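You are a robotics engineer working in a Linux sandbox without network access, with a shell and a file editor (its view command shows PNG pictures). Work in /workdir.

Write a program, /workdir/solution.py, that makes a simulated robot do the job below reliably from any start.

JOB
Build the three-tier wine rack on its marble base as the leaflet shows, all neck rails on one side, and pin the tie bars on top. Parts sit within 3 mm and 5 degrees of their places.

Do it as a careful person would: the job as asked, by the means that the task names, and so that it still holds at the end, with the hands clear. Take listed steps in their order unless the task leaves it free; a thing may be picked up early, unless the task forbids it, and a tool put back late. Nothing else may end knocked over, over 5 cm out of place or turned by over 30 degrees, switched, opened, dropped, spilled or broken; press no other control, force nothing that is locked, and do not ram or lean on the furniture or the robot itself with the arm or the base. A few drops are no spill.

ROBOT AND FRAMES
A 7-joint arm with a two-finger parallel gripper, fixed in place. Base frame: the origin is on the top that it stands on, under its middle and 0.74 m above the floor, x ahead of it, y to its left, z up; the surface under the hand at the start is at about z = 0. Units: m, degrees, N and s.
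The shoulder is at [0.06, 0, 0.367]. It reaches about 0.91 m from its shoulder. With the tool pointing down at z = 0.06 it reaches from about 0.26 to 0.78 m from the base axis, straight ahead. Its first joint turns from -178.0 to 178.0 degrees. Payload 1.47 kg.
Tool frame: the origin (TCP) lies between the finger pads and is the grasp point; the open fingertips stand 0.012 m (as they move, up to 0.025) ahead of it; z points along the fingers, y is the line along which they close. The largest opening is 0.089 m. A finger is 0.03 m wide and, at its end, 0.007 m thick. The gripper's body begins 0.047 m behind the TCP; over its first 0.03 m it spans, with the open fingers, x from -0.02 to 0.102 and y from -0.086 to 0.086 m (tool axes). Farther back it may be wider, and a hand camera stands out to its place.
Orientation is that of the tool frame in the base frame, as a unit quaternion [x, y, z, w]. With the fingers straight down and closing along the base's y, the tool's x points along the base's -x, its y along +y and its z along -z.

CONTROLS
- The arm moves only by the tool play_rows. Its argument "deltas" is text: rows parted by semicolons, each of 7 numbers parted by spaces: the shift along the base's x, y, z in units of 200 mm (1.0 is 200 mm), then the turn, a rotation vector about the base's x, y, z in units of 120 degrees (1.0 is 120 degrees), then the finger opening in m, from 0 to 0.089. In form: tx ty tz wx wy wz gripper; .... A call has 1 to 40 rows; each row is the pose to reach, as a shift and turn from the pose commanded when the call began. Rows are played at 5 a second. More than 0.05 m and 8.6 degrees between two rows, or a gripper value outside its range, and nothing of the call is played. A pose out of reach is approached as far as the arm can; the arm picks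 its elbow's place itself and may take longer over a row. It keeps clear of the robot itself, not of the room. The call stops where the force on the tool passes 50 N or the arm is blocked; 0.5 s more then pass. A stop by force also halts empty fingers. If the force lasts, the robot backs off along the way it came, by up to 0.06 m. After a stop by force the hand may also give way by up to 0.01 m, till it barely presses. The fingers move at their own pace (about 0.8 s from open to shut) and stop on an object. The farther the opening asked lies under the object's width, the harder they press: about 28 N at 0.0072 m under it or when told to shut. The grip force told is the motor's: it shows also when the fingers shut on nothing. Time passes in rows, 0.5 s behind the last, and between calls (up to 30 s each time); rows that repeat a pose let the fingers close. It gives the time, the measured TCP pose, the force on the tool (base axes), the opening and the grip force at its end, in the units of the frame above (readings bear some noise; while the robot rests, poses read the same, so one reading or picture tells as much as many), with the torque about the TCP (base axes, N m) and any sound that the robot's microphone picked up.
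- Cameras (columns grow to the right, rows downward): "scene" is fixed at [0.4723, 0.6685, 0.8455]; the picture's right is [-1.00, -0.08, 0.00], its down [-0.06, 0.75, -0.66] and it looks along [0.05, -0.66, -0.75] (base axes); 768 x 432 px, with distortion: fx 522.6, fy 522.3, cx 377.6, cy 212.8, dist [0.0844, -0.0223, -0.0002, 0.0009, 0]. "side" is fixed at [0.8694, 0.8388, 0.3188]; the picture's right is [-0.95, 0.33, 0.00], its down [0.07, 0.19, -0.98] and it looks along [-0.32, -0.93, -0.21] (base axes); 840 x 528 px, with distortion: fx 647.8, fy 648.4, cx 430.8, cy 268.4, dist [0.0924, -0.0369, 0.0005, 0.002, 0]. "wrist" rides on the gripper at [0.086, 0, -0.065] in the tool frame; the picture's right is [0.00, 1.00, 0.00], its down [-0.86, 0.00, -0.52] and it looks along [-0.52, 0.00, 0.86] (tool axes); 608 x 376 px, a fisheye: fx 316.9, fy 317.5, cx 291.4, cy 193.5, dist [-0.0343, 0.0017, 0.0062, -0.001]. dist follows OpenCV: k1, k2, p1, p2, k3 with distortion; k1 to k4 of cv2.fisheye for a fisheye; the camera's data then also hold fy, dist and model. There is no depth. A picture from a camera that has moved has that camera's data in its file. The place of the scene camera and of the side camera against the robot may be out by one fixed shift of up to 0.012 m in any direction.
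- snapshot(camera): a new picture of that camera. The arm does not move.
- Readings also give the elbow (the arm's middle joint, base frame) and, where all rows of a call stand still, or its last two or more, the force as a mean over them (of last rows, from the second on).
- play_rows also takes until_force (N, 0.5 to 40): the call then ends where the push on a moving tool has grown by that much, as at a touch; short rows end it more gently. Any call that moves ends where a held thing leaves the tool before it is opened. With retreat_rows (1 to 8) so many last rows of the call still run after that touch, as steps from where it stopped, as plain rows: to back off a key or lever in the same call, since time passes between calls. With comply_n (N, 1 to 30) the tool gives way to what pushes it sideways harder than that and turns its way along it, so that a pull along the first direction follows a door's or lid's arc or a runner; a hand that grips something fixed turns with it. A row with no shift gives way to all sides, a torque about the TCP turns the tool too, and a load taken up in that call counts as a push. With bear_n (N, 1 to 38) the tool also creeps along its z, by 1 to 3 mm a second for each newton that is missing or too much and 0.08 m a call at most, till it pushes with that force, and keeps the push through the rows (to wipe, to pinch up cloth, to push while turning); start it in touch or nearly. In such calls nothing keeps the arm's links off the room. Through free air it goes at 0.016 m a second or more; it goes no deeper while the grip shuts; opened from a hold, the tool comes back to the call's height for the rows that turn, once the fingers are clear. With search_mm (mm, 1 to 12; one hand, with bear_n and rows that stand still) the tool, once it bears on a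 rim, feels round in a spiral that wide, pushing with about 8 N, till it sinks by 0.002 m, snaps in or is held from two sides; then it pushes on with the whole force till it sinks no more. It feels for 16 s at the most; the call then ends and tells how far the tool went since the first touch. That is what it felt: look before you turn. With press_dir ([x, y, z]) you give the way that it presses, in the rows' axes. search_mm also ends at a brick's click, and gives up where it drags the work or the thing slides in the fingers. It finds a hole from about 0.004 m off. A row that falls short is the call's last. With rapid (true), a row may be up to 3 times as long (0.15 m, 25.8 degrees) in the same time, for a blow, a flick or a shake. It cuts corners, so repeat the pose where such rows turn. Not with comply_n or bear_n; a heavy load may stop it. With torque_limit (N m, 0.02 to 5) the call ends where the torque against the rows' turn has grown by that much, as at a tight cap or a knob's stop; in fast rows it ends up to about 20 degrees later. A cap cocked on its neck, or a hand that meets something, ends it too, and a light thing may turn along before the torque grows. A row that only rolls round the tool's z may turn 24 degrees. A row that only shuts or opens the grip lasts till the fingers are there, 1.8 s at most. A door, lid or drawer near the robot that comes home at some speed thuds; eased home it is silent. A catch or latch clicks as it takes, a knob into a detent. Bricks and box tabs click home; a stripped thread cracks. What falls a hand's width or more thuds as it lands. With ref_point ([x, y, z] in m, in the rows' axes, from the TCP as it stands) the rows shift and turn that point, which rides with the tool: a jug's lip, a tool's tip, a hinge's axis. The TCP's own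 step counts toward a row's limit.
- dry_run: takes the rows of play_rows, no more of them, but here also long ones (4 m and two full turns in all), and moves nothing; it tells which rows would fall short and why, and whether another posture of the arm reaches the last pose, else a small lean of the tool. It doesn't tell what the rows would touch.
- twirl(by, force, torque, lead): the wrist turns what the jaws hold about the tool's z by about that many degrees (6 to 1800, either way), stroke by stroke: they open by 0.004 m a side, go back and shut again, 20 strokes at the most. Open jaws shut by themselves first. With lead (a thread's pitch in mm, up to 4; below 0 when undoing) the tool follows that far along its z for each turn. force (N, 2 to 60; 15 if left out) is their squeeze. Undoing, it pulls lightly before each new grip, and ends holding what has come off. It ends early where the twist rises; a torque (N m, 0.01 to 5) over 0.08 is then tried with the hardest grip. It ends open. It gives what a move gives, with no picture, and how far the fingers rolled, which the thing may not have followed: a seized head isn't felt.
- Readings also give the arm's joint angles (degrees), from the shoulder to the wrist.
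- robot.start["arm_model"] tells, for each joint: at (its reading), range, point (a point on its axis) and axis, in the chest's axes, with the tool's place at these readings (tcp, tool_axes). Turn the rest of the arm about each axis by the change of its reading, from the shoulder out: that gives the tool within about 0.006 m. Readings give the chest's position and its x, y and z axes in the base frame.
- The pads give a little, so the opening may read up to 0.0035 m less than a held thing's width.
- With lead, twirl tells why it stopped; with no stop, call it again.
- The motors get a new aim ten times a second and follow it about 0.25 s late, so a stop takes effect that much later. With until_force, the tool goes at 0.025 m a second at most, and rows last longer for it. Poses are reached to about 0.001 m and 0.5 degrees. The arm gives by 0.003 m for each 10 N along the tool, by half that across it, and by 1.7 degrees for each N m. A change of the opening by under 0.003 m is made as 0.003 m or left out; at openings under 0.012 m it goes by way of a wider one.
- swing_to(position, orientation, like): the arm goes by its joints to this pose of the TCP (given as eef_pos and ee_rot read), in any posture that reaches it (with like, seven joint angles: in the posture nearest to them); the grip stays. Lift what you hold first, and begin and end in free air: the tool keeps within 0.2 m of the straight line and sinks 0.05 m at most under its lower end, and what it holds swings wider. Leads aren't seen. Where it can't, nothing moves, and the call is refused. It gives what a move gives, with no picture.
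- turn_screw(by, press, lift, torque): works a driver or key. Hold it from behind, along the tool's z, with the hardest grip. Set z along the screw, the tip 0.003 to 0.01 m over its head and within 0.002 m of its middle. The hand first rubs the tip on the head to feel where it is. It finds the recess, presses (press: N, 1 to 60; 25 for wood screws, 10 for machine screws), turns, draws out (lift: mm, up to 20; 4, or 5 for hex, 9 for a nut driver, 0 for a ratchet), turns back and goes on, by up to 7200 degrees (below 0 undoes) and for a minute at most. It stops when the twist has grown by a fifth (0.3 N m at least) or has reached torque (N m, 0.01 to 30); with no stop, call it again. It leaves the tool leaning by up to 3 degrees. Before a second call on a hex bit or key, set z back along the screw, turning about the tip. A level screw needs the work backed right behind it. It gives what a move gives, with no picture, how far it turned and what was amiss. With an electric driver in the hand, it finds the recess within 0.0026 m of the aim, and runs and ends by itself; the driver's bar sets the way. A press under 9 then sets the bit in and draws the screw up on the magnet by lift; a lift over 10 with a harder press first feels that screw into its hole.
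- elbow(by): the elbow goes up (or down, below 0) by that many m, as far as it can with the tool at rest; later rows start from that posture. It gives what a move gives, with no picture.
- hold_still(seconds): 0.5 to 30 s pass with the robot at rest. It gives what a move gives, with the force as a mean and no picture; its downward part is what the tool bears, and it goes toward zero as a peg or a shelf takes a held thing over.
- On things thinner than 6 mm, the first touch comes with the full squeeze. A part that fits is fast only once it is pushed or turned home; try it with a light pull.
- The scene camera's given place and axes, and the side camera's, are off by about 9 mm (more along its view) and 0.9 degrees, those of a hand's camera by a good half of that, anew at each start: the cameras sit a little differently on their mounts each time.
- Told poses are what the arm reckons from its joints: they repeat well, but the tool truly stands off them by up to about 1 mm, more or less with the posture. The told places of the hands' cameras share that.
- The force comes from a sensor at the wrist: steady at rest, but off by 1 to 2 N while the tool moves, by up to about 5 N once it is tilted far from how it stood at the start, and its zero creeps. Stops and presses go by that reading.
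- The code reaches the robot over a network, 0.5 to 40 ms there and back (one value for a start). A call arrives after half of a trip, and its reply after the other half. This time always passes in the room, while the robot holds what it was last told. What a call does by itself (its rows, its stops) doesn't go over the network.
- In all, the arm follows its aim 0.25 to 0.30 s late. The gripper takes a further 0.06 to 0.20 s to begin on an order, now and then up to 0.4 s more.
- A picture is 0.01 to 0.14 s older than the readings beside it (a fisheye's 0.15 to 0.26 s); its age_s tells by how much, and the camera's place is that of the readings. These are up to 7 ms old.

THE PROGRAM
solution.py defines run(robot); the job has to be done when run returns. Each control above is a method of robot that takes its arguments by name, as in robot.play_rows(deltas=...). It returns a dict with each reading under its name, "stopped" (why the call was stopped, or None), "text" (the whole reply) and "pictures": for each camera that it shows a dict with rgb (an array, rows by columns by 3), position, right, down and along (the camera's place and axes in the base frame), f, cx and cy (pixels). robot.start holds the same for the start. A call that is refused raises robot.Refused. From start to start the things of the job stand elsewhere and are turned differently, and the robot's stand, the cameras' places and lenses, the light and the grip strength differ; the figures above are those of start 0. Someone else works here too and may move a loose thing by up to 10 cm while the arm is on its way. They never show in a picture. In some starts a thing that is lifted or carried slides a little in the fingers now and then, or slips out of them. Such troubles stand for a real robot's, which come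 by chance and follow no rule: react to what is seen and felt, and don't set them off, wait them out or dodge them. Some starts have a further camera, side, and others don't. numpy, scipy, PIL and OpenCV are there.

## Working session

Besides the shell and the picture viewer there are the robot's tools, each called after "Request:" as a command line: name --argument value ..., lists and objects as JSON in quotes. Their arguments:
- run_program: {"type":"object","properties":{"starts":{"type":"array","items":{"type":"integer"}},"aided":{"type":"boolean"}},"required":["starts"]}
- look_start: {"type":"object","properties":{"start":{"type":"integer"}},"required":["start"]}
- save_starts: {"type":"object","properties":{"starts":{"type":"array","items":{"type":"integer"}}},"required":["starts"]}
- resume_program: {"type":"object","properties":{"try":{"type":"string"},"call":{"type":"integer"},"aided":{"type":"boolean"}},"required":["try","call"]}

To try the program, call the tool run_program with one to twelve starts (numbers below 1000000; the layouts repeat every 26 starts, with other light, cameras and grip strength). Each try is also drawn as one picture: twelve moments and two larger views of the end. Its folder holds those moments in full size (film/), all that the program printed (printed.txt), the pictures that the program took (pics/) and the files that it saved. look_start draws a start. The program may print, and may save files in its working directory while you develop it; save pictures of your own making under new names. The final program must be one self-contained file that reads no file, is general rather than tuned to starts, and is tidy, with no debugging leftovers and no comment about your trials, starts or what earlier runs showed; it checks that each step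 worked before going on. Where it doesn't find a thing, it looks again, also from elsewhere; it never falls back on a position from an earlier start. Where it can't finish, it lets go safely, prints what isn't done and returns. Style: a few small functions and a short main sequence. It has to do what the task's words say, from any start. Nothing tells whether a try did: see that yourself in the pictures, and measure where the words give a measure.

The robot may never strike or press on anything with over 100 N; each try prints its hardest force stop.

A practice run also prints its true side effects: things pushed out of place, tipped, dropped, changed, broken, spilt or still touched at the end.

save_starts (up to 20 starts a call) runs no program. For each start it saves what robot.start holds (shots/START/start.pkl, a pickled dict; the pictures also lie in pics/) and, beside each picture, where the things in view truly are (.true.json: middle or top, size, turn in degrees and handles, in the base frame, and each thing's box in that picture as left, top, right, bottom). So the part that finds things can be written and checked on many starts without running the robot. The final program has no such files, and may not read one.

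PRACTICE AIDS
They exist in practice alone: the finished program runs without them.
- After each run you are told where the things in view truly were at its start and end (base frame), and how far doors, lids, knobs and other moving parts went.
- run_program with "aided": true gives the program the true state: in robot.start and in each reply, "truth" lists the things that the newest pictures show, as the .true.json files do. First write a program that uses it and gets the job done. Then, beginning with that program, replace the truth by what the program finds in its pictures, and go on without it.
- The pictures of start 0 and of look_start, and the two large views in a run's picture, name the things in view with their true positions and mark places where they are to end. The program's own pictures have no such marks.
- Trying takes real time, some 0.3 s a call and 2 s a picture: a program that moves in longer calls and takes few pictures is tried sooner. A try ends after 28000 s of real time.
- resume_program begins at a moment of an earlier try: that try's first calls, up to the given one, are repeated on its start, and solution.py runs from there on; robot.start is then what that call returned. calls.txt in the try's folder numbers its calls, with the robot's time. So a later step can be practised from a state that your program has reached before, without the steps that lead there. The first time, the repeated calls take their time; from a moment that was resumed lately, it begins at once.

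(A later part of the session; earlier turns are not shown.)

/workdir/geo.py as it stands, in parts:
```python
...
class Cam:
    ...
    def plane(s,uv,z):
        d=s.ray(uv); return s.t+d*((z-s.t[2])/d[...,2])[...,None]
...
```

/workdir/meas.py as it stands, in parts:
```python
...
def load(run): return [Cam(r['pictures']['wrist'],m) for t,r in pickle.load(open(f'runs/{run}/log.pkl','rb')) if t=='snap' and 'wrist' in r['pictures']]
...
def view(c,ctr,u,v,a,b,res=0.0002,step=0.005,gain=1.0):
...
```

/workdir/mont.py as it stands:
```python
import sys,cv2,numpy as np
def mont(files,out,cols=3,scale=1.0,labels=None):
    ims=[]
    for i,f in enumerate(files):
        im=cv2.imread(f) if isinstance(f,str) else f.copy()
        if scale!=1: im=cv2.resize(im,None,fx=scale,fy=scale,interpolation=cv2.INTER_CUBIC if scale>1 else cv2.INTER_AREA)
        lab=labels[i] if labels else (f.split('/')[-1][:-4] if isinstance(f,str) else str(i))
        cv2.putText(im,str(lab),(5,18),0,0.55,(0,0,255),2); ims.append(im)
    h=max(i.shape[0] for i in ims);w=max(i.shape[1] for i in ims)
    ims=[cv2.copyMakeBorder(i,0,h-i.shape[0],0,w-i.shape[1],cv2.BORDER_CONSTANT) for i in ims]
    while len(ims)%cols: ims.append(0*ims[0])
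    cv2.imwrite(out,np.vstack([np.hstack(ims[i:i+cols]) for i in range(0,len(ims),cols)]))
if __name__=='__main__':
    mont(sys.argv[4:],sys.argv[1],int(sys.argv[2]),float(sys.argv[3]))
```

View /workdir/v/a.png

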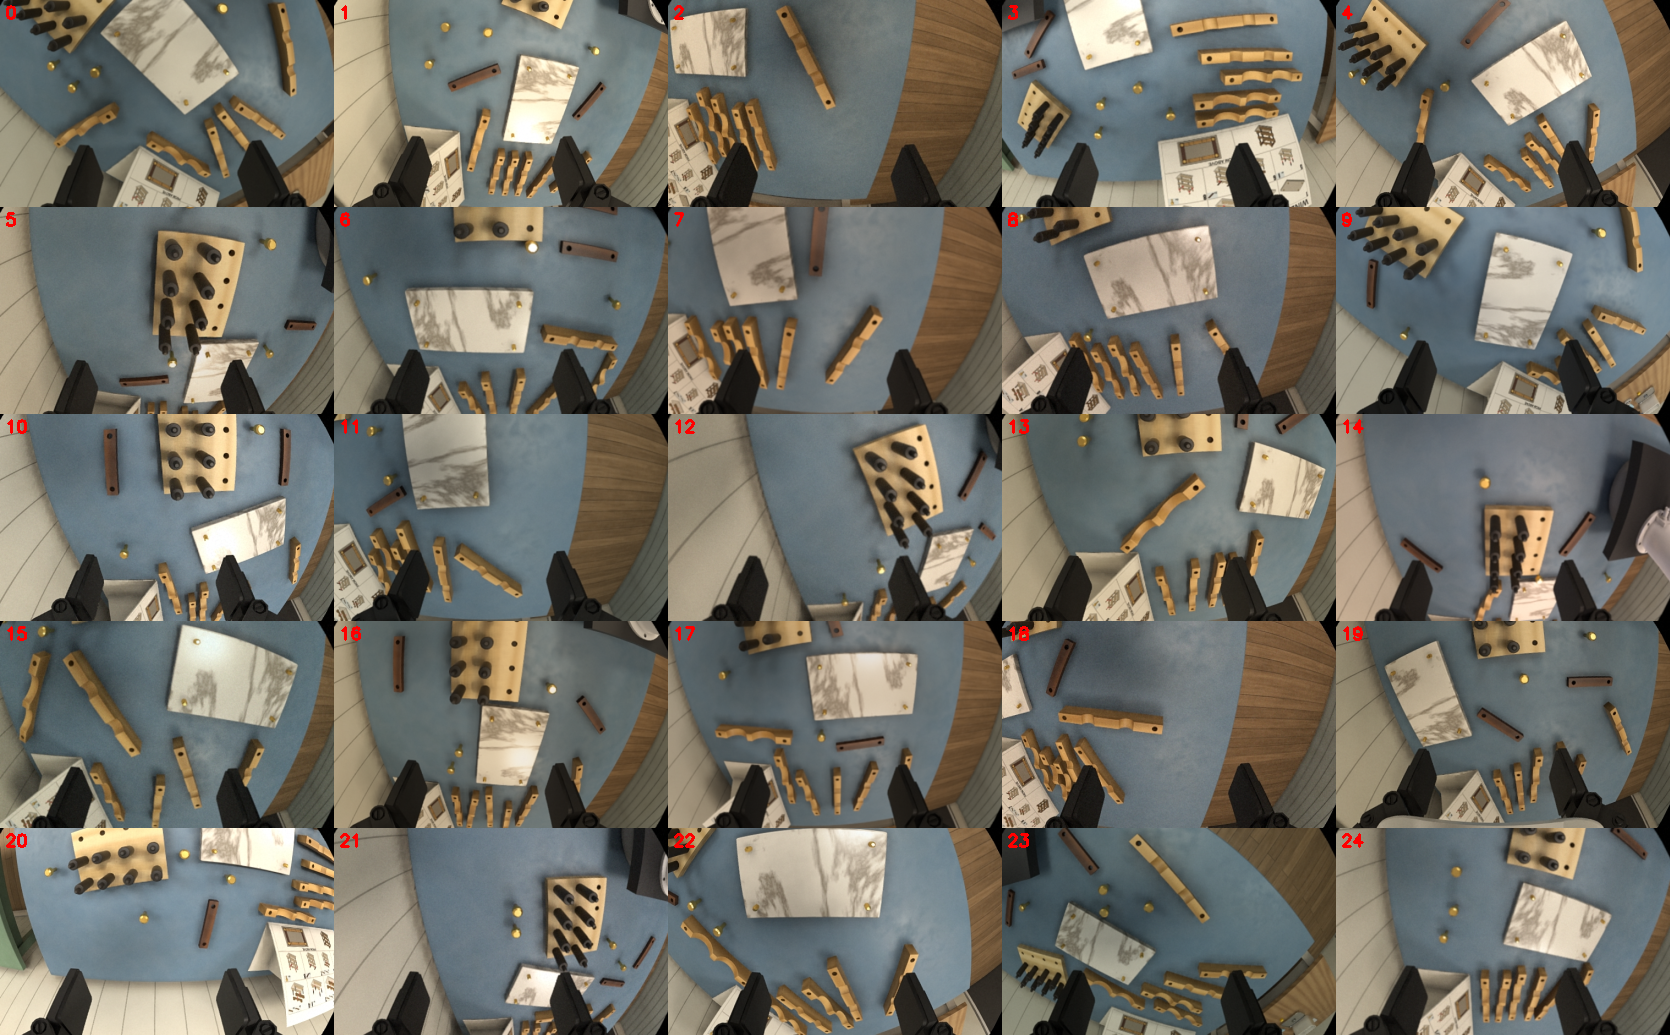

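```bash
cd /workdir && cat > src/a_base.py <<'E'
"""Builds the three-tier wine rack on its marble base, guided by the wrist camera and by touch."""
from dataclasses import dataclass, field, replace
from itertools import combinations, product

import cv2
import numpy as np
from scipy.spatial import cKDTree
from scipy.spatial.transform import Rotation
from scipy.special import expit

MM = 0.001
UP = np.array([0.0, 0.0, 1.0])
FLAT = np.array([1.0, 1.0, 0.0])


class Stuck(Exception):
    """The job cannot go on."""


# ---------------------------------------------------------------- frames

def turn(axis, degrees):
    """Pose turned about its x (0), y (1) or z (2) axis."""
    c, s = np.cos(np.radians(degrees)), np.sin(np.radians(degrees))
    i, j = (axis + 1) % 3, (axis + 2) % 3
    pose = np.eye(4)
    pose[i, i], pose[i, j], pose[j, i], pose[j, j] = c, -s, s, c
    return pose


def shift(offset, axes=np.eye(3)):
    pose = np.eye(4)
    pose[:3, :3], pose[:3, 3] = axes, offset
    return pose


def nudge(step, about=np.zeros(3)):
    """Motion by a shift (step[:3]) and a rotation vector (step[3:]) about a point."""
    return shift(about + step[:3], Rotation.from_rotvec(step[3:]).as_matrix()) @ shift(-about)


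def apply(pose, points):
    return np.asarray(points) @ pose[:3, :3].T + pose[:3, 3]


def heading(vector):
    return np.degrees(np.arctan2(vector[1], vector[0]))


def length(vectors):
    return np.linalg.norm(vectors, axis=-1)


def apart(a, b):
    """Distance (m) and angle (degrees) between two poses."""
    cosine = (np.sum(a[:3, :3] * b[:3, :3]) - 1) / 2
    return length(a[:3, 3] - b[:3, 3]), np.degrees(np.arccos(np.clip(cosine, -1, 1)))


# ---------------------------------------------------------------- the parts

def dense(line, step):
    """The polyline with points at most a step apart."""
    line = np.array(line, float)
    pieces = [np.linspace(a, b, int(length(b - a) / step) + 2)[:-1] for a, b in zip(line, line[1:])]
    return np.concatenate(pieces + [line[-1:]])


def block(size_x, size_y, height):
    """Shapes are stacks of closed rings, sized in mm, with the origin in the middle of the foot."""
    ring = dense(np.array([(-1, -1), (1, -1), (1, 1), (-1, 1), (-1, -1)]) * [size_x / 2, size_y / 2], 8)
    return MM * np.array([np.insert(ring, 2, z, axis=1) for z in (0, height)])


def lathe(*profile):
    angle = np.linspace(0, 2 * np.pi, 25)
    return MM * np.array([np.c_[r * np.cos(angle), r * np.sin(angle), 0 * angle + z] for r, z in dense(profile, 16)])


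def rail(half_notch, depth):
    radius = (half_notch ** 2 + depth ** 2) / (2 * depth)
    x = np.linspace(-half_notch, half_notch, 13)
    z = 40 - depth + radius - np.sqrt(radius ** 2 - x ** 2)
    side = dense([(-118, 0), (-118, 40), *zip(x - 43, z), *zip(x + 43, z), (118, 40), (118, 0), (-118, 0)], 8)
    return MM * np.array([np.insert(side, 1, y, axis=1) for y in (-11, 11)])


@dataclass(eq=False)
class Kind:
    name: str
    colour: str
    rings: np.ndarray
    holes: tuple = ()

    @property
    def size(self):
        return np.ptp(self.rings, axis=(0, 1))

    @property
    def mouths(self):
        return np.array([(x * MM, y * MM, self.size[2]) for x, y in self.holes]).reshape(-1, 3)


BASE = Kind('marble base', 'pale', block(260, 160, 20))
HOLDER = Kind('post holder', 'wood', block(200, 148, 22), tuple(product((-78, -26, 26, 78), (-52, 0, 52))))
NECK = Kind('neck rail', 'wood', rail(15, 10), ((-102, 0), (102, 0)))
BELLY = Kind('belly rail', 'wood', rail(35, 22), NECK.holes)
BAR = Kind('tie bar', 'brown', block(138, 24, 14), ((-55, 0), (55, 0)))
POST = Kind('post', 'black', lathe((2.8, 0), (5, 3), (5, 15), (11, 15), (11, 77), (5, 77), (5, 89), (2.8, 92)))
PIN = Kind('pin', 'brass', lathe((2.8, 0), (5, 3), (5, 28), (10.7, 28), (10.7, 40), (7.2, 44)))


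@dataclass(eq=False)
class Thing:
    kind: Kind
    pose: np.ndarray

    @property
    def rings(self):
        return apply(self.pose, self.kind.rings)

    @property
    def middle(self):
        return apply(self.pose, UP * self.kind.size[2] / 2)


E
cat > src/b_view.py <<'E'
# ---------------------------------------------------------------- pictures

class Camera:
    """What all wrist pictures share: the correction of the mount and the table's colour."""

    def __init__(self):
        self.mount = np.eye(4)
        self.table = None


class View:
    """One picture of the wrist camera."""

    def __init__(self, camera, picture, opening):
        self.camera, self.opening = camera, opening
        axes = np.array([picture['right'], picture['down'], picture['along']]).T
        self.told = shift(picture['position'], Rotation.from_matrix(axes).as_matrix())
        self.focus = np.array([picture['f'], picture['fy']])
        self.centre = np.array([picture['cx'], picture['cy']])
        self.angles = np.linspace(0, 1.5, 300)
        self.radii = self.angles * np.polyval([*picture['dist'][::-1], 1], self.angles ** 2)
        self.rgb = cv2.GaussianBlur(np.float32(picture['rgb']), (0, 0), 0.6)

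    @property
    def pose(self):
        return self.told @ self.camera.mount

    def project(self, points):
        local = apply(np.linalg.inv(self.pose), points)
        off_axis = length(local[..., :2]) + 1e-12
        radius = np.interp(np.arctan2(off_axis, local[..., 2]), self.angles, self.radii)
        return self.centre + self.focus * local[..., :2] * (radius / off_axis)[..., None]

    def at_height(self, pixels, z):
        """Where the rays through these pixels meet a level plane."""
        flat = (pixels - self.centre) / self.focus
        radius = length(flat)[:, None] + 1e-12
        angle = np.interp(radius, self.radii, self.angles)
        rays = np.c_[flat / radius * np.sin(angle), np.cos(angle)] @ self.pose[:3, :3].T
        return self.pose[:3, 3] + rays * (z - self.pose[2, 3]) / np.minimum(rays[:, 2:], -0.01)


def sample(image, pixels):
    return cv2.remap(image, np.float32(pixels), None, cv2.INTER_LINEAR)


def paint(canvas, rings):
    """Fills the silhouette of a shape whose rings are given in pixels."""
    rings = np.int32(np.round(rings * 16))
    for quad in np.stack([rings[:-1, :-1], rings[:-1, 1:], rings[1:, 1:], rings[1:, :-1]], 2).reshape(-1, 4, 2):
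        cv2.fillPoly(canvas, [quad], 1, shift=4)
    for cap in (rings[0], rings[-1]):
        cv2.fillPoly(canvas, [cap], 1, shift=4)
    return canvas


def outline(view, thing, zoom=4):
    """Pixels along the thing's expected silhouette and holes, their outward normals and their points in space."""
    points = thing.rings
    pixels = view.project(points)
    low, high = np.clip([pixels.min((0, 1)) - 2, pixels.max((0, 1)) + 2], 0, view.rgb.shape[1::-1])
    canvas = paint(np.zeros(np.int32((high - low) * zoom + 1)[::-1], np.uint8), (pixels - low) * zoom)
    points = points.reshape(-1, 3)
    for mouth in thing.kind.mouths if thing.pose[2, 2] > 0.9 else ():
        rim = apply(thing.pose, mouth + RIM)
        cv2.fillPoly(canvas, [np.int32((view.project(rim) - low) * zoom * 16)], 0, shift=4)
        points = np.r_[points, rim]
    lines = [c[:, 0] for c in cv2.findContours(canvas, cv2.RETR_LIST, cv2.CHAIN_APPROX_NONE)[0] if len(c) > 30]
    if not lines:
        return np.zeros((0, 2)), np.zeros((0, 2)), np.zeros((0, 3))
    edge = np.concatenate([c[::6] for c in lines]) / zoom + low
    along = np.concatenate([(np.roll(c, -5, 0) - np.roll(c, 5, 0))[::6] for c in lines])
    normals = along[:, ::-1] * [-1, 1] / np.maximum(length(along), 1)[:, None]
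    return edge, normals, points[cKDTree(view.project(points)).query(edge)[1]]

RIM = lathe((5.6, 0))[0]
E
cat > t1.py <<'E'
exec(open('src/a_base.py').read()+open('src/b_view.py').read())
import pickle,sys
from mont import mont
KN={k.name:k for k in (BASE,NECK,BELLY,BAR)}; KN['rack post']=POST
def truth(L):
    T={}
    for t,r in L:
        for x in r.get('truth',[]): T[(x['name'],tuple(np.round(x['centre'],2)))]=x
    return [Thing(KN[x['name']],shift([*x['centre'][:2],x['foot_top_z'][0]])@turn(2,x['yaw'])) for x in T.values()]
L=pickle.load(open('runs/004_start0/log.pkl','rb'))
cam=Camera(); cam.mount=nudge(np.load('m0.npy'))
V=[View(cam,r['pictures']['wrist'],0.089) for t,r in L if t=='snap' and 'wrist' in r['pictures']]
TH=truth(L); import time
ims=[]
for v in V[1:30:7]:
    im=cv2.resize(np.uint8(v.rgb[...,::-1]),None,fx=1.5,fy=1.5); t0=time.time()
    for th in TH:
        e,n,P=outline(v,th)
        for a,b in zip(e,n): cv2.line(im,tuple(np.int32((a+.5)*1.5)),tuple(np.int32((a+.5+b*2)*1.5)),(0,255,0),1)
    print(time.time()-t0); ims.append(im)
mont(ims[:4],'v/a.png',2)
E
python t1.py
```

```text
0.03750324249267578
0.031328439712524414
0.032839298248291016
0.03464365005493164
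0.03590035438537598
```

View /workdir/v/a.png

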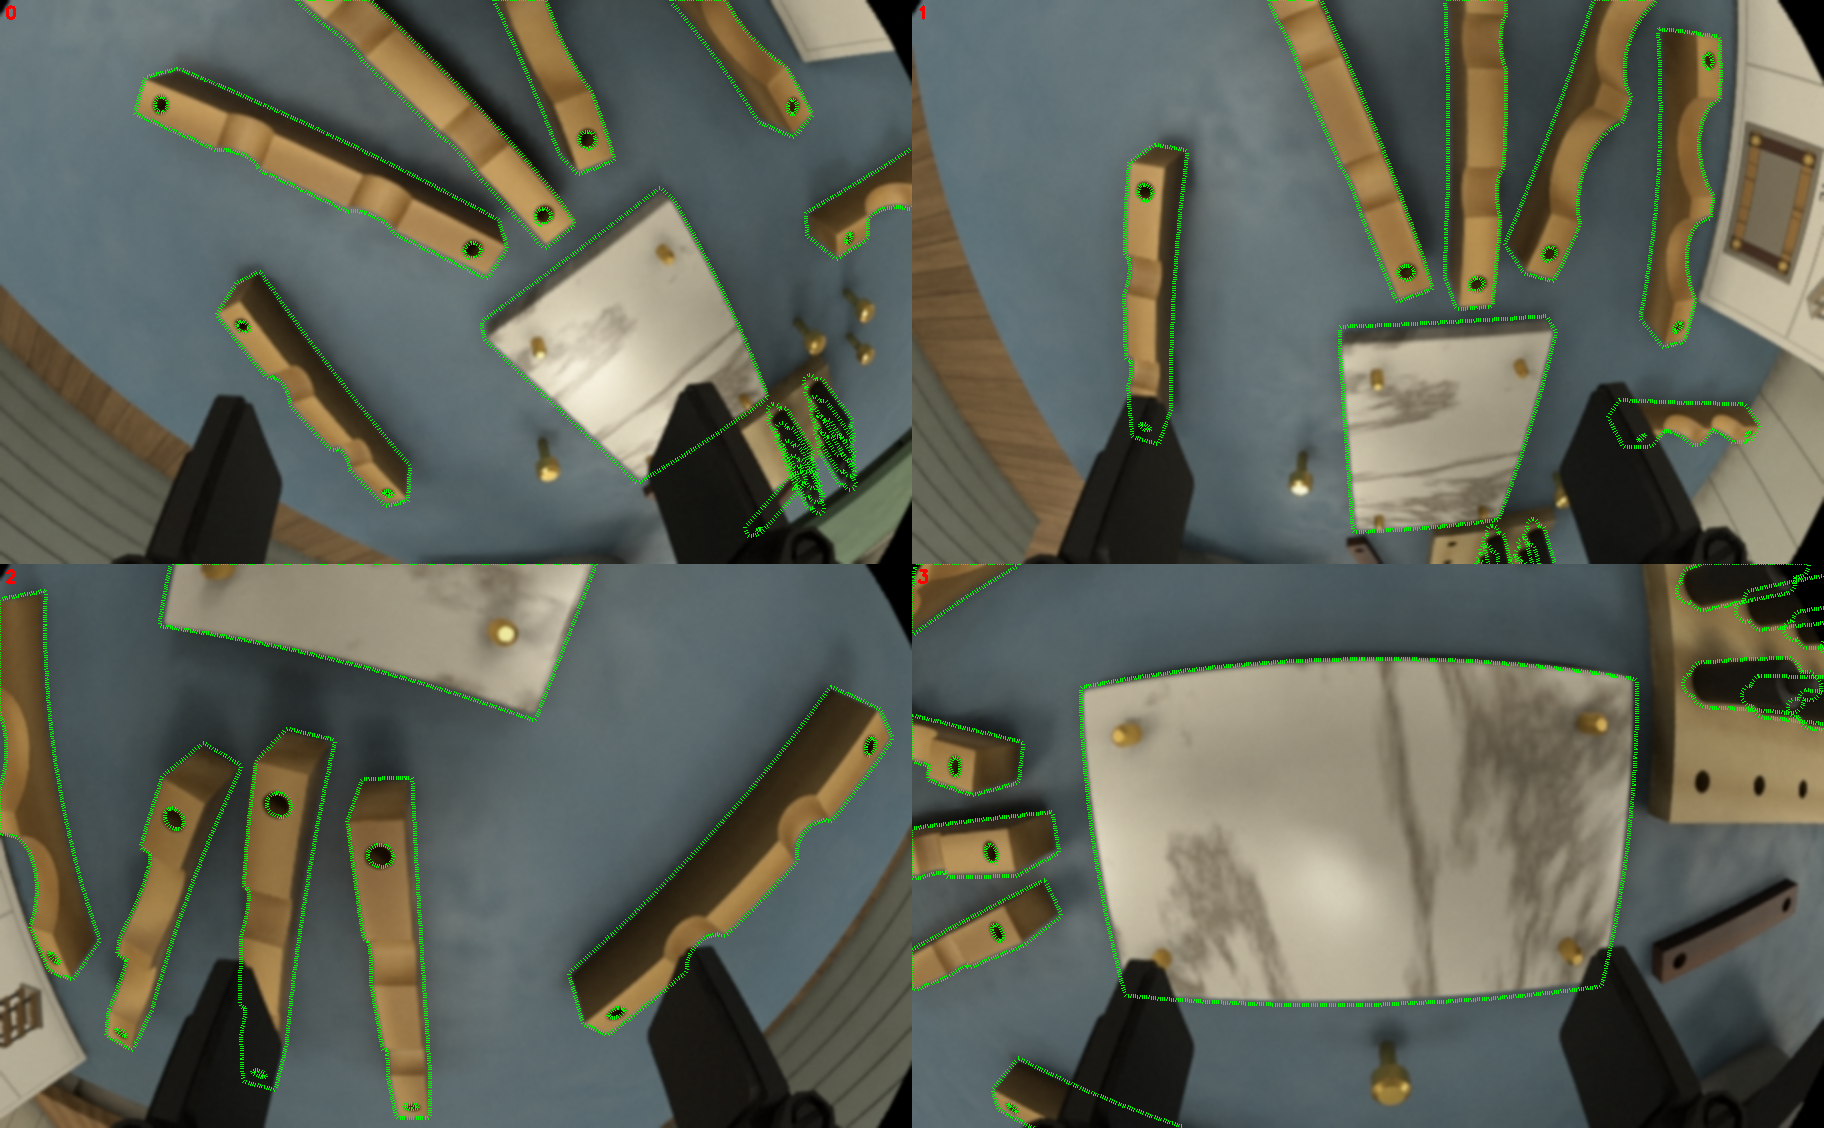

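```bash
cd /workdir && python - <<'E'
s=open('src/a_base.py').read()
a=s.index("def rail(half"); b=s.index("@dataclass(eq=False)\nclass Thing")
s=s[:a]+'''def rail(half_notch, depth):
    radius = (half_notch ** 2 + depth ** 2) / (2 * depth)
    x = np.linspace(-half_notch, half_notch, 13)
    z = 40 - depth + radius - np.sqrt(radius ** 2 - x ** 2)
    top = dense([(-118, 40), *zip(x - 43, z), *zip(x + 43, z), (118, 40)], 8)
    side = np.r_[top, dense([(118, 40), (118, 0), (-118, 0), (-118, 40)], 8)]
    rings = MM * np.array([np.insert(side, 1, y, axis=1) for y in (-11, 11)])
    return rings, rings[:, :len(top)].swapaxes(0, 1)


class Kind:
    def __init__(self, name, colour, shape, holes=()):
        self.name, self.colour = name, colour
        self.rings, self.face = shape
        self.size = np.ptp(self.rings, axis=(0, 1))
        self.round = self.rings is self.face
        self.holes = np.array([(x * MM, y * MM, self.size[2]) for x, y in holes]).reshape(-1, 3)


BASE = Kind('marble base', 'pale', block(260, 160, 20))
HOLDER = Kind('post holder', 'wood', block(200, 148, 22), product((-78, -26, 26, 78), (-52, 0, 52)))
NECK = Kind('neck rail', 'wood', rail(15, 10), ((-102, 0), (102, 0)))
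BELLY = Kind('belly rail', 'wood', rail(35, 22), ((-102, 0), (102, 0)))
BAR = Kind('tie bar', 'brown', block(138, 24, 14), ((-55, 0), (55, 0)))
POST = Kind('post', 'black', lathe((2.8, 0), (5, 3), (5, 15), (11, 15), (11, 77), (5, 77), (5, 89), (2.8, 92)))
PIN = Kind('pin', 'brass', lathe((2.8, 0), (5, 3), (5, 28), (10.7, 28), (10.7, 40), (7.2, 44)))
RIM = lathe((5.6, 0))[0][0]


'''+s[b:]
s=s.replace('''    return MM * np.array([np.insert(ring, 2, z, axis=1) for z in (0, height)])''','''    rings = MM * np.array([np.insert(ring, 2, z, axis=1) for z in (0, height)])
    return rings, rings[1:]''')
s=s.replace('''    return MM * np.array([np.c_[r * np.cos(angle), r * np.sin(angle), 0 * angle + z] for r, z in dense(profile, 16)])''','''    rings = MM * np.array([np.c_[r * np.cos(angle), r * np.sin(angle), 0 * angle + z] for r, z in dense(profile, 16)])
    return rings, rings''')
open('src/a_base.py','w').write(s)
s=open('src/b_view.py').read()
s=s.replace("\nRIM = lathe((5.6, 0))[0]\n","")
s=s.replace("    points = thing.rings\n","    upright = thing.pose[2, 2] > 0.7\n    points = apply(thing.pose, thing.kind.face if upright else thing.kind.rings)\n").replace("thing.kind.mouths if thing.pose[2, 2] > 0.9 else ()","thing.kind.holes if upright else ()")
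open('src/b_view.py','w').write(s)
E
cat > src/c_fit.py <<'E'

CONTRAST = {'pale': (1, 0, 0), 'wood': (1, 0, -1), 'brown': (1.5, -0.8, -1), 'brass': (0.6, 0.6, -1), 'black': (-0.4, -0.4, -0.2)}
ON_TABLE = np.diag([0.02, 0.02, 0, 0, 0, 0.1])


def edges(view, thing, reach):
    """For each outline point in sight: its place, its normal, how far off the pictured edge is (nan if none)."""
    pixels, normals, points = outline(view, thing)
    keep = view.in_sight(pixels)
    if not keep.any():
        return points[keep], normals[keep], np.zeros(0)
    pixels, normals, points = pixels[keep], normals[keep], points[keep]
    steps = np.arange(-reach, reach + 0.1, 0.5)
    line = pixels[:, None] + steps[:, None] * normals[:, None]
    out = normals[:, None]
    fall = (sample(view.rgb, line - 0.75 * out) - sample(view.rgb, line + 0.75 * out)) @ CONTRAST[thing.kind.colour]
    inside = view.likeness(thing.kind.colour, line - 2 * out)
    before, here, after = fall[:, :-2], fall[:, 1:-1], fall[:, 2:]
    merit = here * (here > before) * (here >= after) * (inside * (1 - 0.5 * (steps / reach) ** 2))[:, 1:-1]
    best = np.arange(len(merit)), merit.argmax(1)
    offsets = steps[best[1] + 1] + 0.25 * (after - before)[best] / np.maximum((2 * here - before - after)[best], 1e-6)
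    return points, normals, np.where(merit[best] > 4, offsets, np.nan)


def fit(views, groups, reaches=(8, 5, 3, 2), freedom=ON_TABLE, mount_freedom=np.zeros((6, 6))):
    """Moves each rigid group of things (and the camera's mount) until the outlines lie on the pictured edges."""
    moved = np.zeros(6 * len(groups) + 6)
    for reach in reaches:
        normal_matrix, pull = np.eye(len(moved)), -moved
        pivots = [np.mean([thing.middle for thing in group], 0) for group in groups]
        for view, (k, group) in product(views, enumerate(groups)):
            points, normals, offsets = map(np.concatenate, zip(*(edges(view, thing, reach) for thing in group)))
            points, normals, offsets = (a[np.isfinite(offsets)] for a in (points, normals, offsets))
            slope = np.sum((view.project(points[:, None] + 1e-5 * np.eye(3)) - view.project(points)[:, None]) * normals[:, None], -1) / 1e-5
            axes, eye = view.pose[:3, :3], view.pose[:3, 3]
            rows = np.c_[np.c_[slope, np.cross(points - pivots[k], slope)] @ freedom,
                         -np.c_[slope @ axes, np.cross(points - eye, slope) @ axes] @ mount_freedom]
            weighted = rows.T / (1 + (offsets / (0.3 * reach)) ** 2)
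            columns = np.r_[6 * k:6 * k + 6, -6:0]
            normal_matrix[np.ix_(columns, columns)] += weighted @ rows
            pull[columns] += weighted @ offsets
        step = np.linalg.solve(normal_matrix, pull)
        moved += step
        for group, pivot, own in zip(groups, pivots, step.reshape(-1, 6)):
            for thing in group:
                thing.pose = nudge(freedom @ own, pivot) @ thing.pose
        views[0].camera.mount = views[0].camera.mount @ nudge(mount_freedom @ step[-6:])


def match(views, thing):
    """Share of the thing's outline, as far as it is in sight, that lies on pictured edges."""
    offsets = np.concatenate([edges(view, thing, 3)[2] for view in views])
    return np.sum(np.abs(offsets) < 1) / (len(offsets) + 10)

E
cat > common.py <<'E'
import pickle,sys,time,glob
from mont import mont
KN={k.name:k for k in (BASE,NECK,BELLY,BAR)}; KN['rack post']=POST
def truth(L):
    T=[]
    for t,r in L:
        for x in r.get('truth',[]):
            th=Thing(KN[x['name']],shift([*x['centre'][:2],x['foot_top_z'][0]])@turn(2,x['yaw']))
            if not any(o.kind is th.kind and apart(o.pose,th.pose)[0]<0.01 for o in T): T.append(th)
    return T
def draw(v,things,scale=1.5,reach=3):
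    im=cv2.resize(np.uint8(np.clip(v.rgb[...,::-1],0,255)),None,fx=scale,fy=scale,interpolation=cv2.INTER_CUBIC)
    for th in things:
        e,n,P=outline(v,th); e=e[v.in_sight(e)]; o=edges(v,th,reach)[2]
        for a,b in zip(e,o):
            x,y=np.int32((a+.5)*scale); im[y:y+1+(scale>2),x:x+1+(scale>2)]=(0,255,0) if abs(b)<1 else (0,0,255)
    return im
E
cat > t1.py <<'E'
exec(''.join(open(f).read() for f in('src/a_base.py','src/b_view.py','src/c_fit.py','common.py')))
def in_sight(s,p):
    x,y=p[...,0],p[...,1]
    return (x>5)&(x<602)&(y>5)&(y<370)&(length(p-s.centre)<330)&~((y>245)&(abs(abs(x-s.centre[0])-140)<60))
View.in_sight=in_sight; View.likeness=lambda s,c,p:np.ones(p.shape[:-1])
out={}
for run in ('004_start0','009_start105','009_start106','009_start107'):
    L=pickle.load(open(f'runs/{run}/log.pkl','rb'))
    cam=Camera()
    V=[(t,View(cam,r['pictures']['wrist'],0.089)) for t,r in L if t not in('move','start') and 'wrist' in r.get('pictures',{})]
    TH=truth(L); B=[t for t in TH if t.kind is BASE]; M=np.diag([0.01]*3+[0.02]*3)
    def show(tag): print(run,tag,np.round(cam.mount[:3,3]*1000,2),np.round(np.degrees(Rotation.from_matrix(cam.mount[:3,:3]).as_rotvec()),3))
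    AV=[v for t,v in V]
    t0=time.time()
    fit(AV,[B],(16,12,8,5,3,2,2),mount_freedom=M); show('base')
    R=[[t] for t in TH if t.kind in(NECK,BELLY)]
    fit(AV,R,(5,3,2,2,2),mount_freedom=M); show('rails')
    fit(AV,[[t] for t in TH],(3,2,2,2),mount_freedom=M); show('all')
    print(time.time()-t0)
    print(' '.join('%s(%.1f %.1f %.1f m%.2f)'%(a.kind.name[:4],*((a.pose-b.pose)[:2,3]*1000),heading((a.pose@np.linalg.inv(b.pose))[:,0]),match(AV,a)) for a,b in zip(TH,truth(L))))
    out[run]=(cam.mount,[(t.kind.name,t.pose) for t in TH])
pickle.dump(out,open('cal.pkl','wb'))
mont([draw(V[i][1],TH) for i in(1,9,13,16)],'v/a.png',2)
E
python t1.py
```

```text
004_start0 base [-5.5   1.85 12.38] [-0.158 -0.192  1.214]
004_start0 rails [-5.04  0.65 14.06] [-0.3   -0.295  1.116]
004_start0 all [-5.13  0.72 13.17] [-0.294 -0.276  1.152]
3.947938919067383
marb(0.5 -0.8 0.4 m0.85) neck(0.9 0.1 0.3 m0.92) bell(1.1 -0.2 -0.0 m0.89) post(1.0 -0.1 2.4 m0.59) post(0.4 -0.2 0.5 m0.44) post(0.6 -0.2 4.8 m0.46) post(0.0 -0.3 2.6 m0.49) neck(0.6 0.3 0.3 m0.89) bell(1.9 -0.9 -0.1 m0.91) post(0.7 -0.3 1.0 m0.56) post(0.4 -1.1 0.3 m0.34) post(0.7 -1.1 -2.6 m0.37) post(1.2 -1.4 -3.2 m0.48) neck(1.2 -0.8 0.0 m0.92) bell(1.5 -1.5 0.4 m0.88) tie (1.2 -1.1 0.1 m0.25)
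009_start105 base [ -1.38  -1.31 -17.24] [-0.473  0.08  -0.366]
009_start105 rails [ -1.25  -2.37 -15.54] [-0.61   0.057 -0.416]
009_start105 all [ -1.32  -2.18 -16.22] [-0.567  0.058 -0.4  ]
2.0413334369659424
marb(-0.4 0.6 -0.0 m0.95) neck(0.7 0.1 -0.2 m0.92) bell(-0.2 -0.5 0.4 m0.91) post(-0.4 0.1 0.4 m0.81) post(-0.5 0.6 0.2 m0.80) post(-0.6 -0.0 0.8 m0.78) post(-0.8 0.4 -1.2 m0.84) neck(0.7 -0.6 -0.5 m0.92) bell(0.5 0.0 -0.2 m0.87) post(-0.8 0.2 0.6 m0.89) post(-0.8 0.5 0.1 m0.84) post(-1.0 -0.1 0.9 m0.82) post(-1.3 0.3 -0.8 m0.86) neck(-0.3 -0.3 0.2 m0.89) bell(-0.1 0.0 -0.4 m0.90) tie (0.7 0.5 0.3 m0.57)
009_start106 base [-0.68 -3.06 -6.23] [ 0.099  0.227 -0.122]
009_start106 rails [-0.72 -3.84 -4.41] [ 0.011  0.226 -0.183]
009_start106 all [-0.57 -3.83 -5.16] [ 0.018  0.2   -0.166]
1.924462080001831
marb(-0.1 0.1 0.2 m0.95) neck(0.0 -0.2 0.3 m0.94) bell(-0.1 -0.3 0.5 m0.95) post(-0.4 -0.7 -0.6 m0.87) post(-0.4 -0.4 -0.3 m0.79) post(-0.5 0.0 -0.7 m0.77) post(-0.6 -0.6 -0.3 m0.82) neck(-0.1 -0.0 0.4 m0.96) bell(-0.5 -0.0 -0.2 m0.95) post(-0.8 -0.7 2.0 m0.89) post(-0.7 -0.4 -0.2 m0.81) post(-0.9 0.0 0.4 m0.81) post(-1.1 -0.7 -0.7 m0.86) neck(-0.8 0.4 0.6 m0.95) bell(0.4 -0.3 -0.2 m0.93) tie (-0.3 -1.0 0.4 m0.63)
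009_start107 base [-0.17 -1.98 -0.93] [-0.118  0.329 -0.108]
009_start107 rails [ 0.87 -2.48  1.47] [-0.194  0.152 -0.176]
009_start107 all [ 1.04 -2.42  0.65] [-0.155  0.137 -0.158]
1.9117469787597656
marb(-0.1 -0.6 -0.4 m0.91) neck(-0.1 -0.9 0.3 m0.91) bell(-0.8 -0.5 -0.3 m0.89) post(-0.2 -0.5 -0.4 m0.73) post(-0.0 -0.6 -0.9 m0.69) post(0.3 -1.0 0.6 m0.71) post(-0.1 -0.3 -1.8 m0.79) neck(-0.3 -0.3 0.0 m0.92) bell(-0.8 -0.6 0.4 m0.88) post(-0.1 -0.1 -1.3 m0.76) post(0.1 -0.3 -0.0 m0.72) post(0.7 -0.5 0.8 m0.74) post(0.2 -0.5 1.9 m0.77) neck(-0.3 -1.1 -0.2 m0.87) bell(-0.3 -0.0 0.6 m0.88) tie (-0.2 -0.8 -0.1 m0.45)
```

View /workdir/v/a.png

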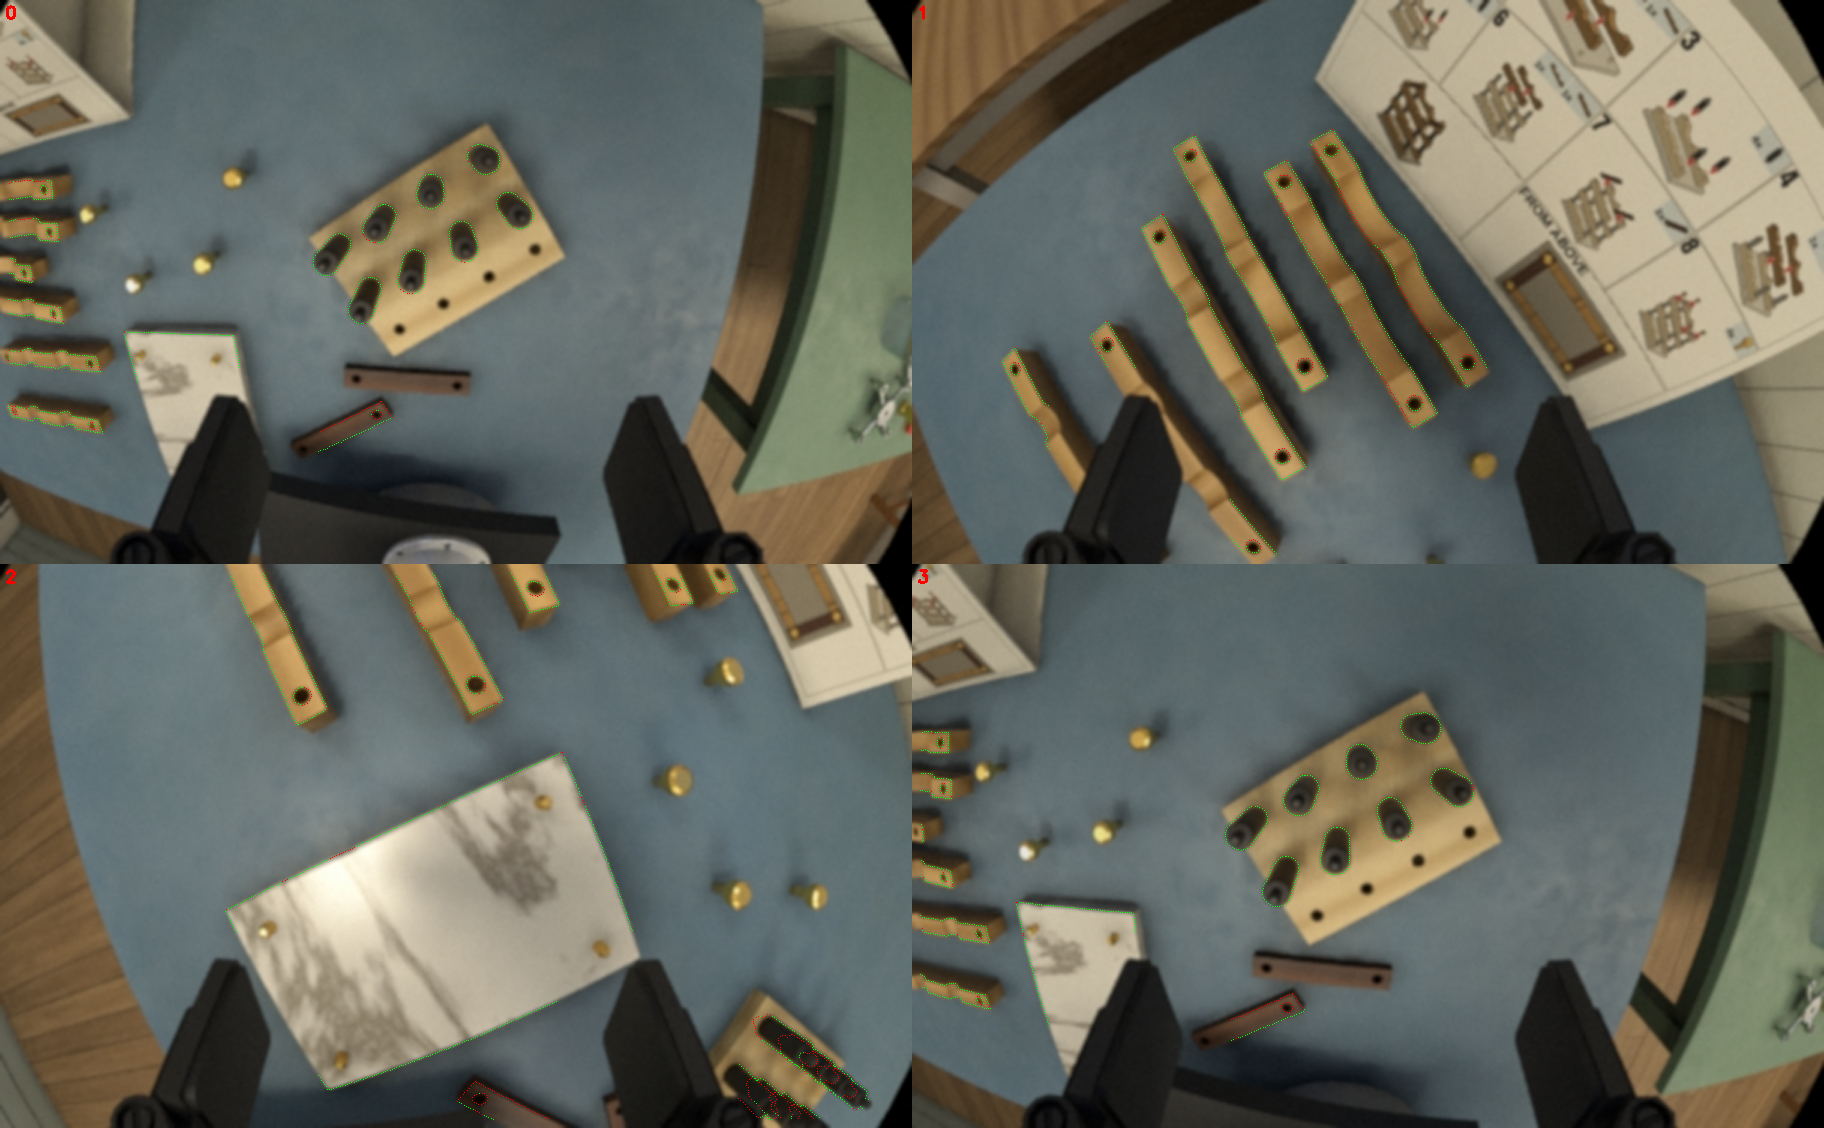

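```bash
cd /workdir && cat > t2.py <<'E'
exec(open('t1.py').read().split("out={}")[0])
BAR.face=BAR.rings
K={k.name:k for k in(BASE,NECK,BELLY,BAR,POST)}
cal=pickle.load(open('cal.pkl','rb'))
for run in cal:
    L=pickle.load(open(f'runs/{run}/log.pkl','rb'))
    cam=Camera(); cam.mount=cal[run][0]; TH=[Thing(K[n],p) for n,p in cal[run][1]]
    V=[View(cam,r['pictures']['wrist'],0.089) for t,r in L if t not in('move','start') and 'wrist' in r.get('pictures',{})]
    R=[[t] for t in TH if t.kind in(NECK,BELLY)]
    fit(V,R,(2,2,2),mount_freedom=np.diag([0.01]*3+[0.02]*3))
    P=np.array([t.pose[:3,3] for t in TH if t.kind is POST]); c=P.mean(0)*FLAT; ax=np.linalg.svd(P-P.mean(0))[2][0]
    H=[Thing(HOLDER,shift(c)@turn(2,heading(ax))@shift([0,s*0.026,0])) for s in(1,-1)]
    fit(V,[[h] for h in H]); TH.append(max(H,key=lambda h:match(V,h)))
    fit(V,[[t] for t in TH],(3,2,2,2),freedom=np.diag([0.02,0.02,0.02,0,0,0.1]))
    print(run,'z',' '.join('%s %.1f'%(t.kind.name[:5],t.pose[2,3]*1000) for t in TH))
    print('  posts in holder',np.round(apply(np.linalg.inv(TH[-1].pose),[t.pose[:3,3] for t in TH if t.kind is POST])[:,:2]*1000,1).tolist())
    for kind in (BASE,HOLDER,NECK,BAR,POST):
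        rows=[]
        for t in TH:
            if t.kind is not kind: continue
            for v in V:
                p,n,o=edges(v,t,3)
                if not len(p): continue
                d=length(p-v.pose[:3,3]); rows.append(np.c_[apply(np.linalg.inv(t.pose),p)*1000,o,d])
        r=np.concatenate(rows); r=r[np.isfinite(r[:,3])]; sz=kind.size*1000
        if kind is POST: sel={'body':(r[:,2]>20)&(r[:,2]<72),'sh':abs(r[:,2]-77)<1,'ten':r[:,2]>80}
        else: sel={'x':abs(r[:,0])>sz[0]/2-.1,'y':abs(r[:,1])>sz[1]/2-.1,'hole':(abs(r[:,0])<sz[0]/2-.1)&(abs(r[:,1])<sz[1]/2-.1)}
        print('  ',kind.name,' '.join('%s near %.2fpx far %.2fpx;'%(k,np.median(r[m&(r[:,4]<np.percentile(r[:,4],25)),3]),np.median(r[m&(r[:,4]>np.percentile(r[:,4],70)),3])) for k,m in sel.items() if m.any()),np.round(np.percentile(r[:,4],[12,85]),2))
    # colours
    def feat(c): c=c+6; return np.c_[np.log(c[:,1]),np.log(c[:,0]/c[:,2]),np.log(c[:,1])-0.5*np.log(c[:,0]*c[:,2])]
    tb=[]
    for v in V:
        c=v.rgb[::4,::4].reshape(-1,3); f=feat(c); tb.append(f[(f[:,1]<0.03)&(c[:,1]>30)&(f[:,2]<0.13)])
    print('   table G per view',np.round(np.exp([np.median(t[:,0]) for t in tb[::2]])))
    tb=np.concatenate(tb); ref=np.median(tb,0); pc=lambda f:' | '.join(' '.join('%5.2f'%x for x in np.percentile(f[:,i]-ref[i],[2,15,50,85,98])) for i in range(3))
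    print('   table  ',pc(tb))
    rng=np.random.default_rng(0)
    for kind in (BASE,HOLDER,NECK,BAR,POST):
        cs=[]
        for t in TH:
            if t.kind is kind:
                q=(rng.random((200,3))-0.5)*kind.size*[0.65,0.5,0]+UP*kind.size[2]*(0.8 if kind is POST else 1)
                for v in V:
                    px=v.project(apply(t.pose,q)); px=px[v.in_sight(px)]
                    if len(px): cs.append(sample(v.rgb,px[None])[0])
        print('  ',kind.name[:7].ljust(7),pc(feat(np.concatenate(cs))))
E
python t2.py
```

```text
004_start0 z marbl -1.6 neck  -0.1 belly 0.2 post 7.0 post 5.8 post 6.0 post 7.0 neck  -0.1 belly 0.4 post 7.2 post 6.6 post 6.4 post 7.5 neck  0.1 belly 0.3 tie b 0.1 post  0.3
  posts in holder [[-77.8, -0.5], [-25.7, -0.2], [26.5, -0.3], [78.5, -0.1], [-77.3, 51.8], [-25.5, 52.0], [26.5, 52.2], [78.5, 52.4]]
   marble base x near -0.11px far -0.04px; y near -0.12px far -0.25px; [0.21 0.37]
   post holder x near 0.21px far 0.19px; y near 0.28px far 0.24px; hole near 0.20px far -0.62px; [0.28 0.54]
   neck rail x near 0.07px far 0.04px; y near 0.08px far 0.09px; hole near 0.52px far 0.76px; [0.21 0.34]
   tie bar x near -0.21px far -1.24px; y near -0.32px far -0.43px; hole near nanpx far 2.54px; [0.39 0.78]
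   post body near -0.32px far -0.22px; sh near -0.27px far -0.26px; ten near -0.27px far -0.07px; [0.25 0.59]
   table G per view [108. 105. 114. 117. 113. 112. 109. 111. 102.  98. 113.  98.  94. 100.
  98. 102. 106.]
   table   -0.63 -0.24  0.00  0.13  0.23 | -0.06 -0.03  0.00  0.05  0.13 | -0.02 -0.01  0.00  0.01  0.02
   marble   0.02  0.34  0.55  0.71  0.83 |  0.28  0.32  0.35  0.38  0.43 | -0.02 -0.02 -0.01 -0.01 -0.00
   post ho -1.51 -1.30 -0.18  0.28  0.43 |  0.36  0.49  0.67  0.74  0.82 | -0.02  0.01  0.05  0.07  0.08
   neck ra -0.13  0.05  0.24  0.35  0.44 |  0.31  0.84  0.92  1.00  1.10 | -0.00  0.05  0.08  0.10  0.11
   tie bar -1.97 -1.19 -0.23 -0.09  0.01 |  0.35  0.39  0.46  0.50  0.62 | -0.06 -0.06 -0.05  0.00  0.03
   post    -1.58 -1.35 -1.10 -0.84 -0.62 |  0.31  0.34  0.38  0.43  0.50 | -0.03 -0.02 -0.01  0.01  0.03
009_start105 z marbl -1.6 neck  0.2 belly 0.1 post 7.6 post 6.9 post 7.1 post 6.8 neck  0.1 belly 0.1 post 6.9 post 6.8 post 6.6 post 6.9 neck  -0.1 belly -0.1 tie b 0.7 post  0.8
  posts in holder [[-77.5, 0.1], [-25.5, 0.0], [26.6, 0.0], [78.7, -0.0], [-77.4, 51.9], [-25.5, 51.9], [26.6, 51.9], [78.9, 52.0]]
   marble base x near -0.21px far -0.00px; y near -0.20px far -0.07px; [0.34 0.55]
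   post holder x near 0.17px far 0.25px; y near 0.39px far 0.33px; hole near 0.41px far -0.19px; [0.32 0.51]
   neck rail x near 0.01px far 0.14px; y near 0.25px far 0.22px; hole near 0.86px far 0.64px; [0.39 0.65]
   tie bar x near -0.37px far -0.29px; y near -0.31px far -0.31px; hole near 1.01px far 1.55px; [0.34 0.51]
   post body near -0.40px far -0.45px; sh near -0.32px far -0.31px; ten near -0.09px far -0.34px; [0.29 0.48]
   table G per view [140. 133. 136. 131. 133. 142. 138. 147. 126. 130.]
   table   -0.59 -0.19  0.00  0.13  0.23 | -0.06 -0.04  0.00  0.05  0.12 | -0.02 -0.01  0.00  0.01  0.02
   marble   0.09  0.32  0.54  0.64  0.64 |  0.11  0.21  0.33  0.38  0.41 | -0.05 -0.01 -0.01  0.00  0.02
   post ho -1.36 -1.05  0.06  0.32  0.48 |  0.34  0.55  0.64  0.73  0.82 | -0.02  0.02  0.05  0.06  0.08
   neck ra -0.01  0.12  0.26  0.36  0.44 |  0.50  0.79  0.86  0.96  1.06 |  0.00  0.05  0.07  0.10  0.11
   tie bar -0.83 -0.48 -0.24 -0.14 -0.06 |  0.48  0.52  0.58  0.70  0.78 | -0.08 -0.07 -0.06 -0.06 -0.05
   post    -1.56 -1.32 -0.95 -0.55 -0.34 |  0.30  0.32  0.36  0.43  0.50 | -0.03 -0.02 -0.02 -0.00  0.01
009_start106 z marbl -1.9 neck  -0.2 belly 0.0 post 7.0 post 7.1 post 7.2 post 7.0 neck  -0.0 belly 0.0 post 7.0 post 7.2 post 7.2 post 6.8 neck  0.1 belly 0.1 tie b 0.8 post  1.0
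  posts in holder [[-77.7, -0.1], [-25.7, -0.1], [26.4, -0.2], [78.4, -0.2], [-77.6, 51.8], [-25.7, 51.8], [26.3, 51.7], [78.5, 51.8]]
   marble base x near -0.42px far -0.06px; y near -0.33px far -0.07px; [0.33 0.54]
   post holder x near 0.15px far 0.11px; y near 0.18px far 0.35px; hole near 0.20px far 0.27px; [0.32 0.48]
   neck rail x near 0.02px far -0.03px; y near 0.14px far 0.14px; hole near 0.70px far 0.63px; [0.37 0.56]
   tie bar x near -0.25px far -0.39px; y near -0.26px far -0.26px; hole near 1.24px far 1.30px; [0.38 0.58]
   post body near -0.34px far -0.33px; sh near -0.26px far -0.30px; ten near -0.08px far -0.32px; [0.28 0.47]
   table G per view [149. 144. 144. 128. 137. 131. 134. 135. 127.]
   table   -0.56 -0.17  0.00  0.14  0.23 | -0.05 -0.03  0.00  0.05  0.10 | -0.02 -0.01  0.00  0.01  0.02
   marble   0.12  0.32  0.55  0.64  0.67 |  0.09  0.24  0.33  0.39  0.42 | -0.04 -0.01 -0.01  0.01  0.02
   post ho -1.32 -0.90  0.06  0.38  0.54 |  0.34  0.55  0.66  0.74  0.83 | -0.03  0.02  0.05  0.07  0.08
   neck ra -0.20  0.06  0.23  0.36  0.43 |  0.72  0.81  0.88  0.97  1.08 |  0.04  0.06  0.07  0.10  0.12
   tie bar -0.90 -0.63 -0.48 -0.35 -0.23 |  0.57  0.62  0.68  0.78  0.90 | -0.09 -0.08 -0.07 -0.06 -0.04
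   post    -1.55 -1.27 -0.93 -0.54 -0.31 |  0.31  0.33  0.38  0.46  0.55 | -0.05 -0.03 -0.02  0.00  0.03
009_start107 z marbl -1.6 neck  -0.2 belly -0.1 post 6.6 post 6.5 post 6.7 post 6.0 neck  -0.0 belly 0.1 post 6.9 post 6.6 post 6.6 post 6.7 neck  -0.0 belly 0.1 tie b 1.7 post  1.1
  posts in holder [[-77.9, -0.4], [-26.1, -0.6], [26.0, -0.7], [78.1, -0.8], [-77.9, 51.6], [-26.1, 51.4], [25.9, 51.5], [77.8, 51.6]]
   marble base x near -0.66px far -0.31px; y near -0.39px far 0.03px; [0.32 0.51]
   post holder x near 0.06px far 0.12px; y near 0.41px far 0.34px; hole near 0.54px far -0.12px; [0.33 0.52]
   neck rail x near -0.04px far 0.07px; y near 0.29px far 0.23px; hole near 0.78px far 0.63px; [0.33 0.6 ]
   tie bar x near -0.34px far -0.62px; y near -0.45px far -0.50px; hole near 1.12px far 1.59px; [0.36 0.55]
   post body near -0.57px far -0.50px; sh near -0.32px far -0.29px; ten near 0.10px far -0.36px; [0.27 0.5 ]
   table G per view [110. 107. 117. 110. 109. 116. 115. 106. 108. 105.]
   table   -0.80 -0.18  0.00  0.11  0.20 | -0.07 -0.04  0.00  0.06  0.14 | -0.02 -0.01  0.00  0.01  0.02
   marble   0.04  0.27  0.47  0.61  0.74 |  0.29  0.30  0.33  0.37  0.40 | -0.03 -0.02 -0.02 -0.01 -0.00
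   post ho -1.35 -1.04  0.07  0.31  0.49 |  0.33  0.50  0.68  0.74  0.79 | -0.03  0.01  0.05  0.06  0.08
   neck ra -0.22  0.10  0.22  0.34  0.42 |  0.51  0.84  0.89  0.96  1.04 |  0.00  0.06  0.08  0.09  0.10
   tie bar -1.07 -0.72 -0.46 -0.29 -0.11 |  0.25  0.49  0.62  0.72  0.80 | -0.08 -0.07 -0.06 -0.05 -0.02
   post    -1.42 -1.19 -0.90 -0.61 -0.38 |  0.29  0.33  0.36  0.41  0.47 | -0.04 -0.03 -0.01 -0.00  0.02
numpy/_core/fromnumeric.py:3860: RuntimeWarning: Mean of empty slice.
  return _methods._mean(a, axis=axis, dtype=dtype,
numpy/_core/_methods.py:144: RuntimeWarning: invalid value encountered in scalar divide
  ret = ret.dtype.type(ret / rcount)
```

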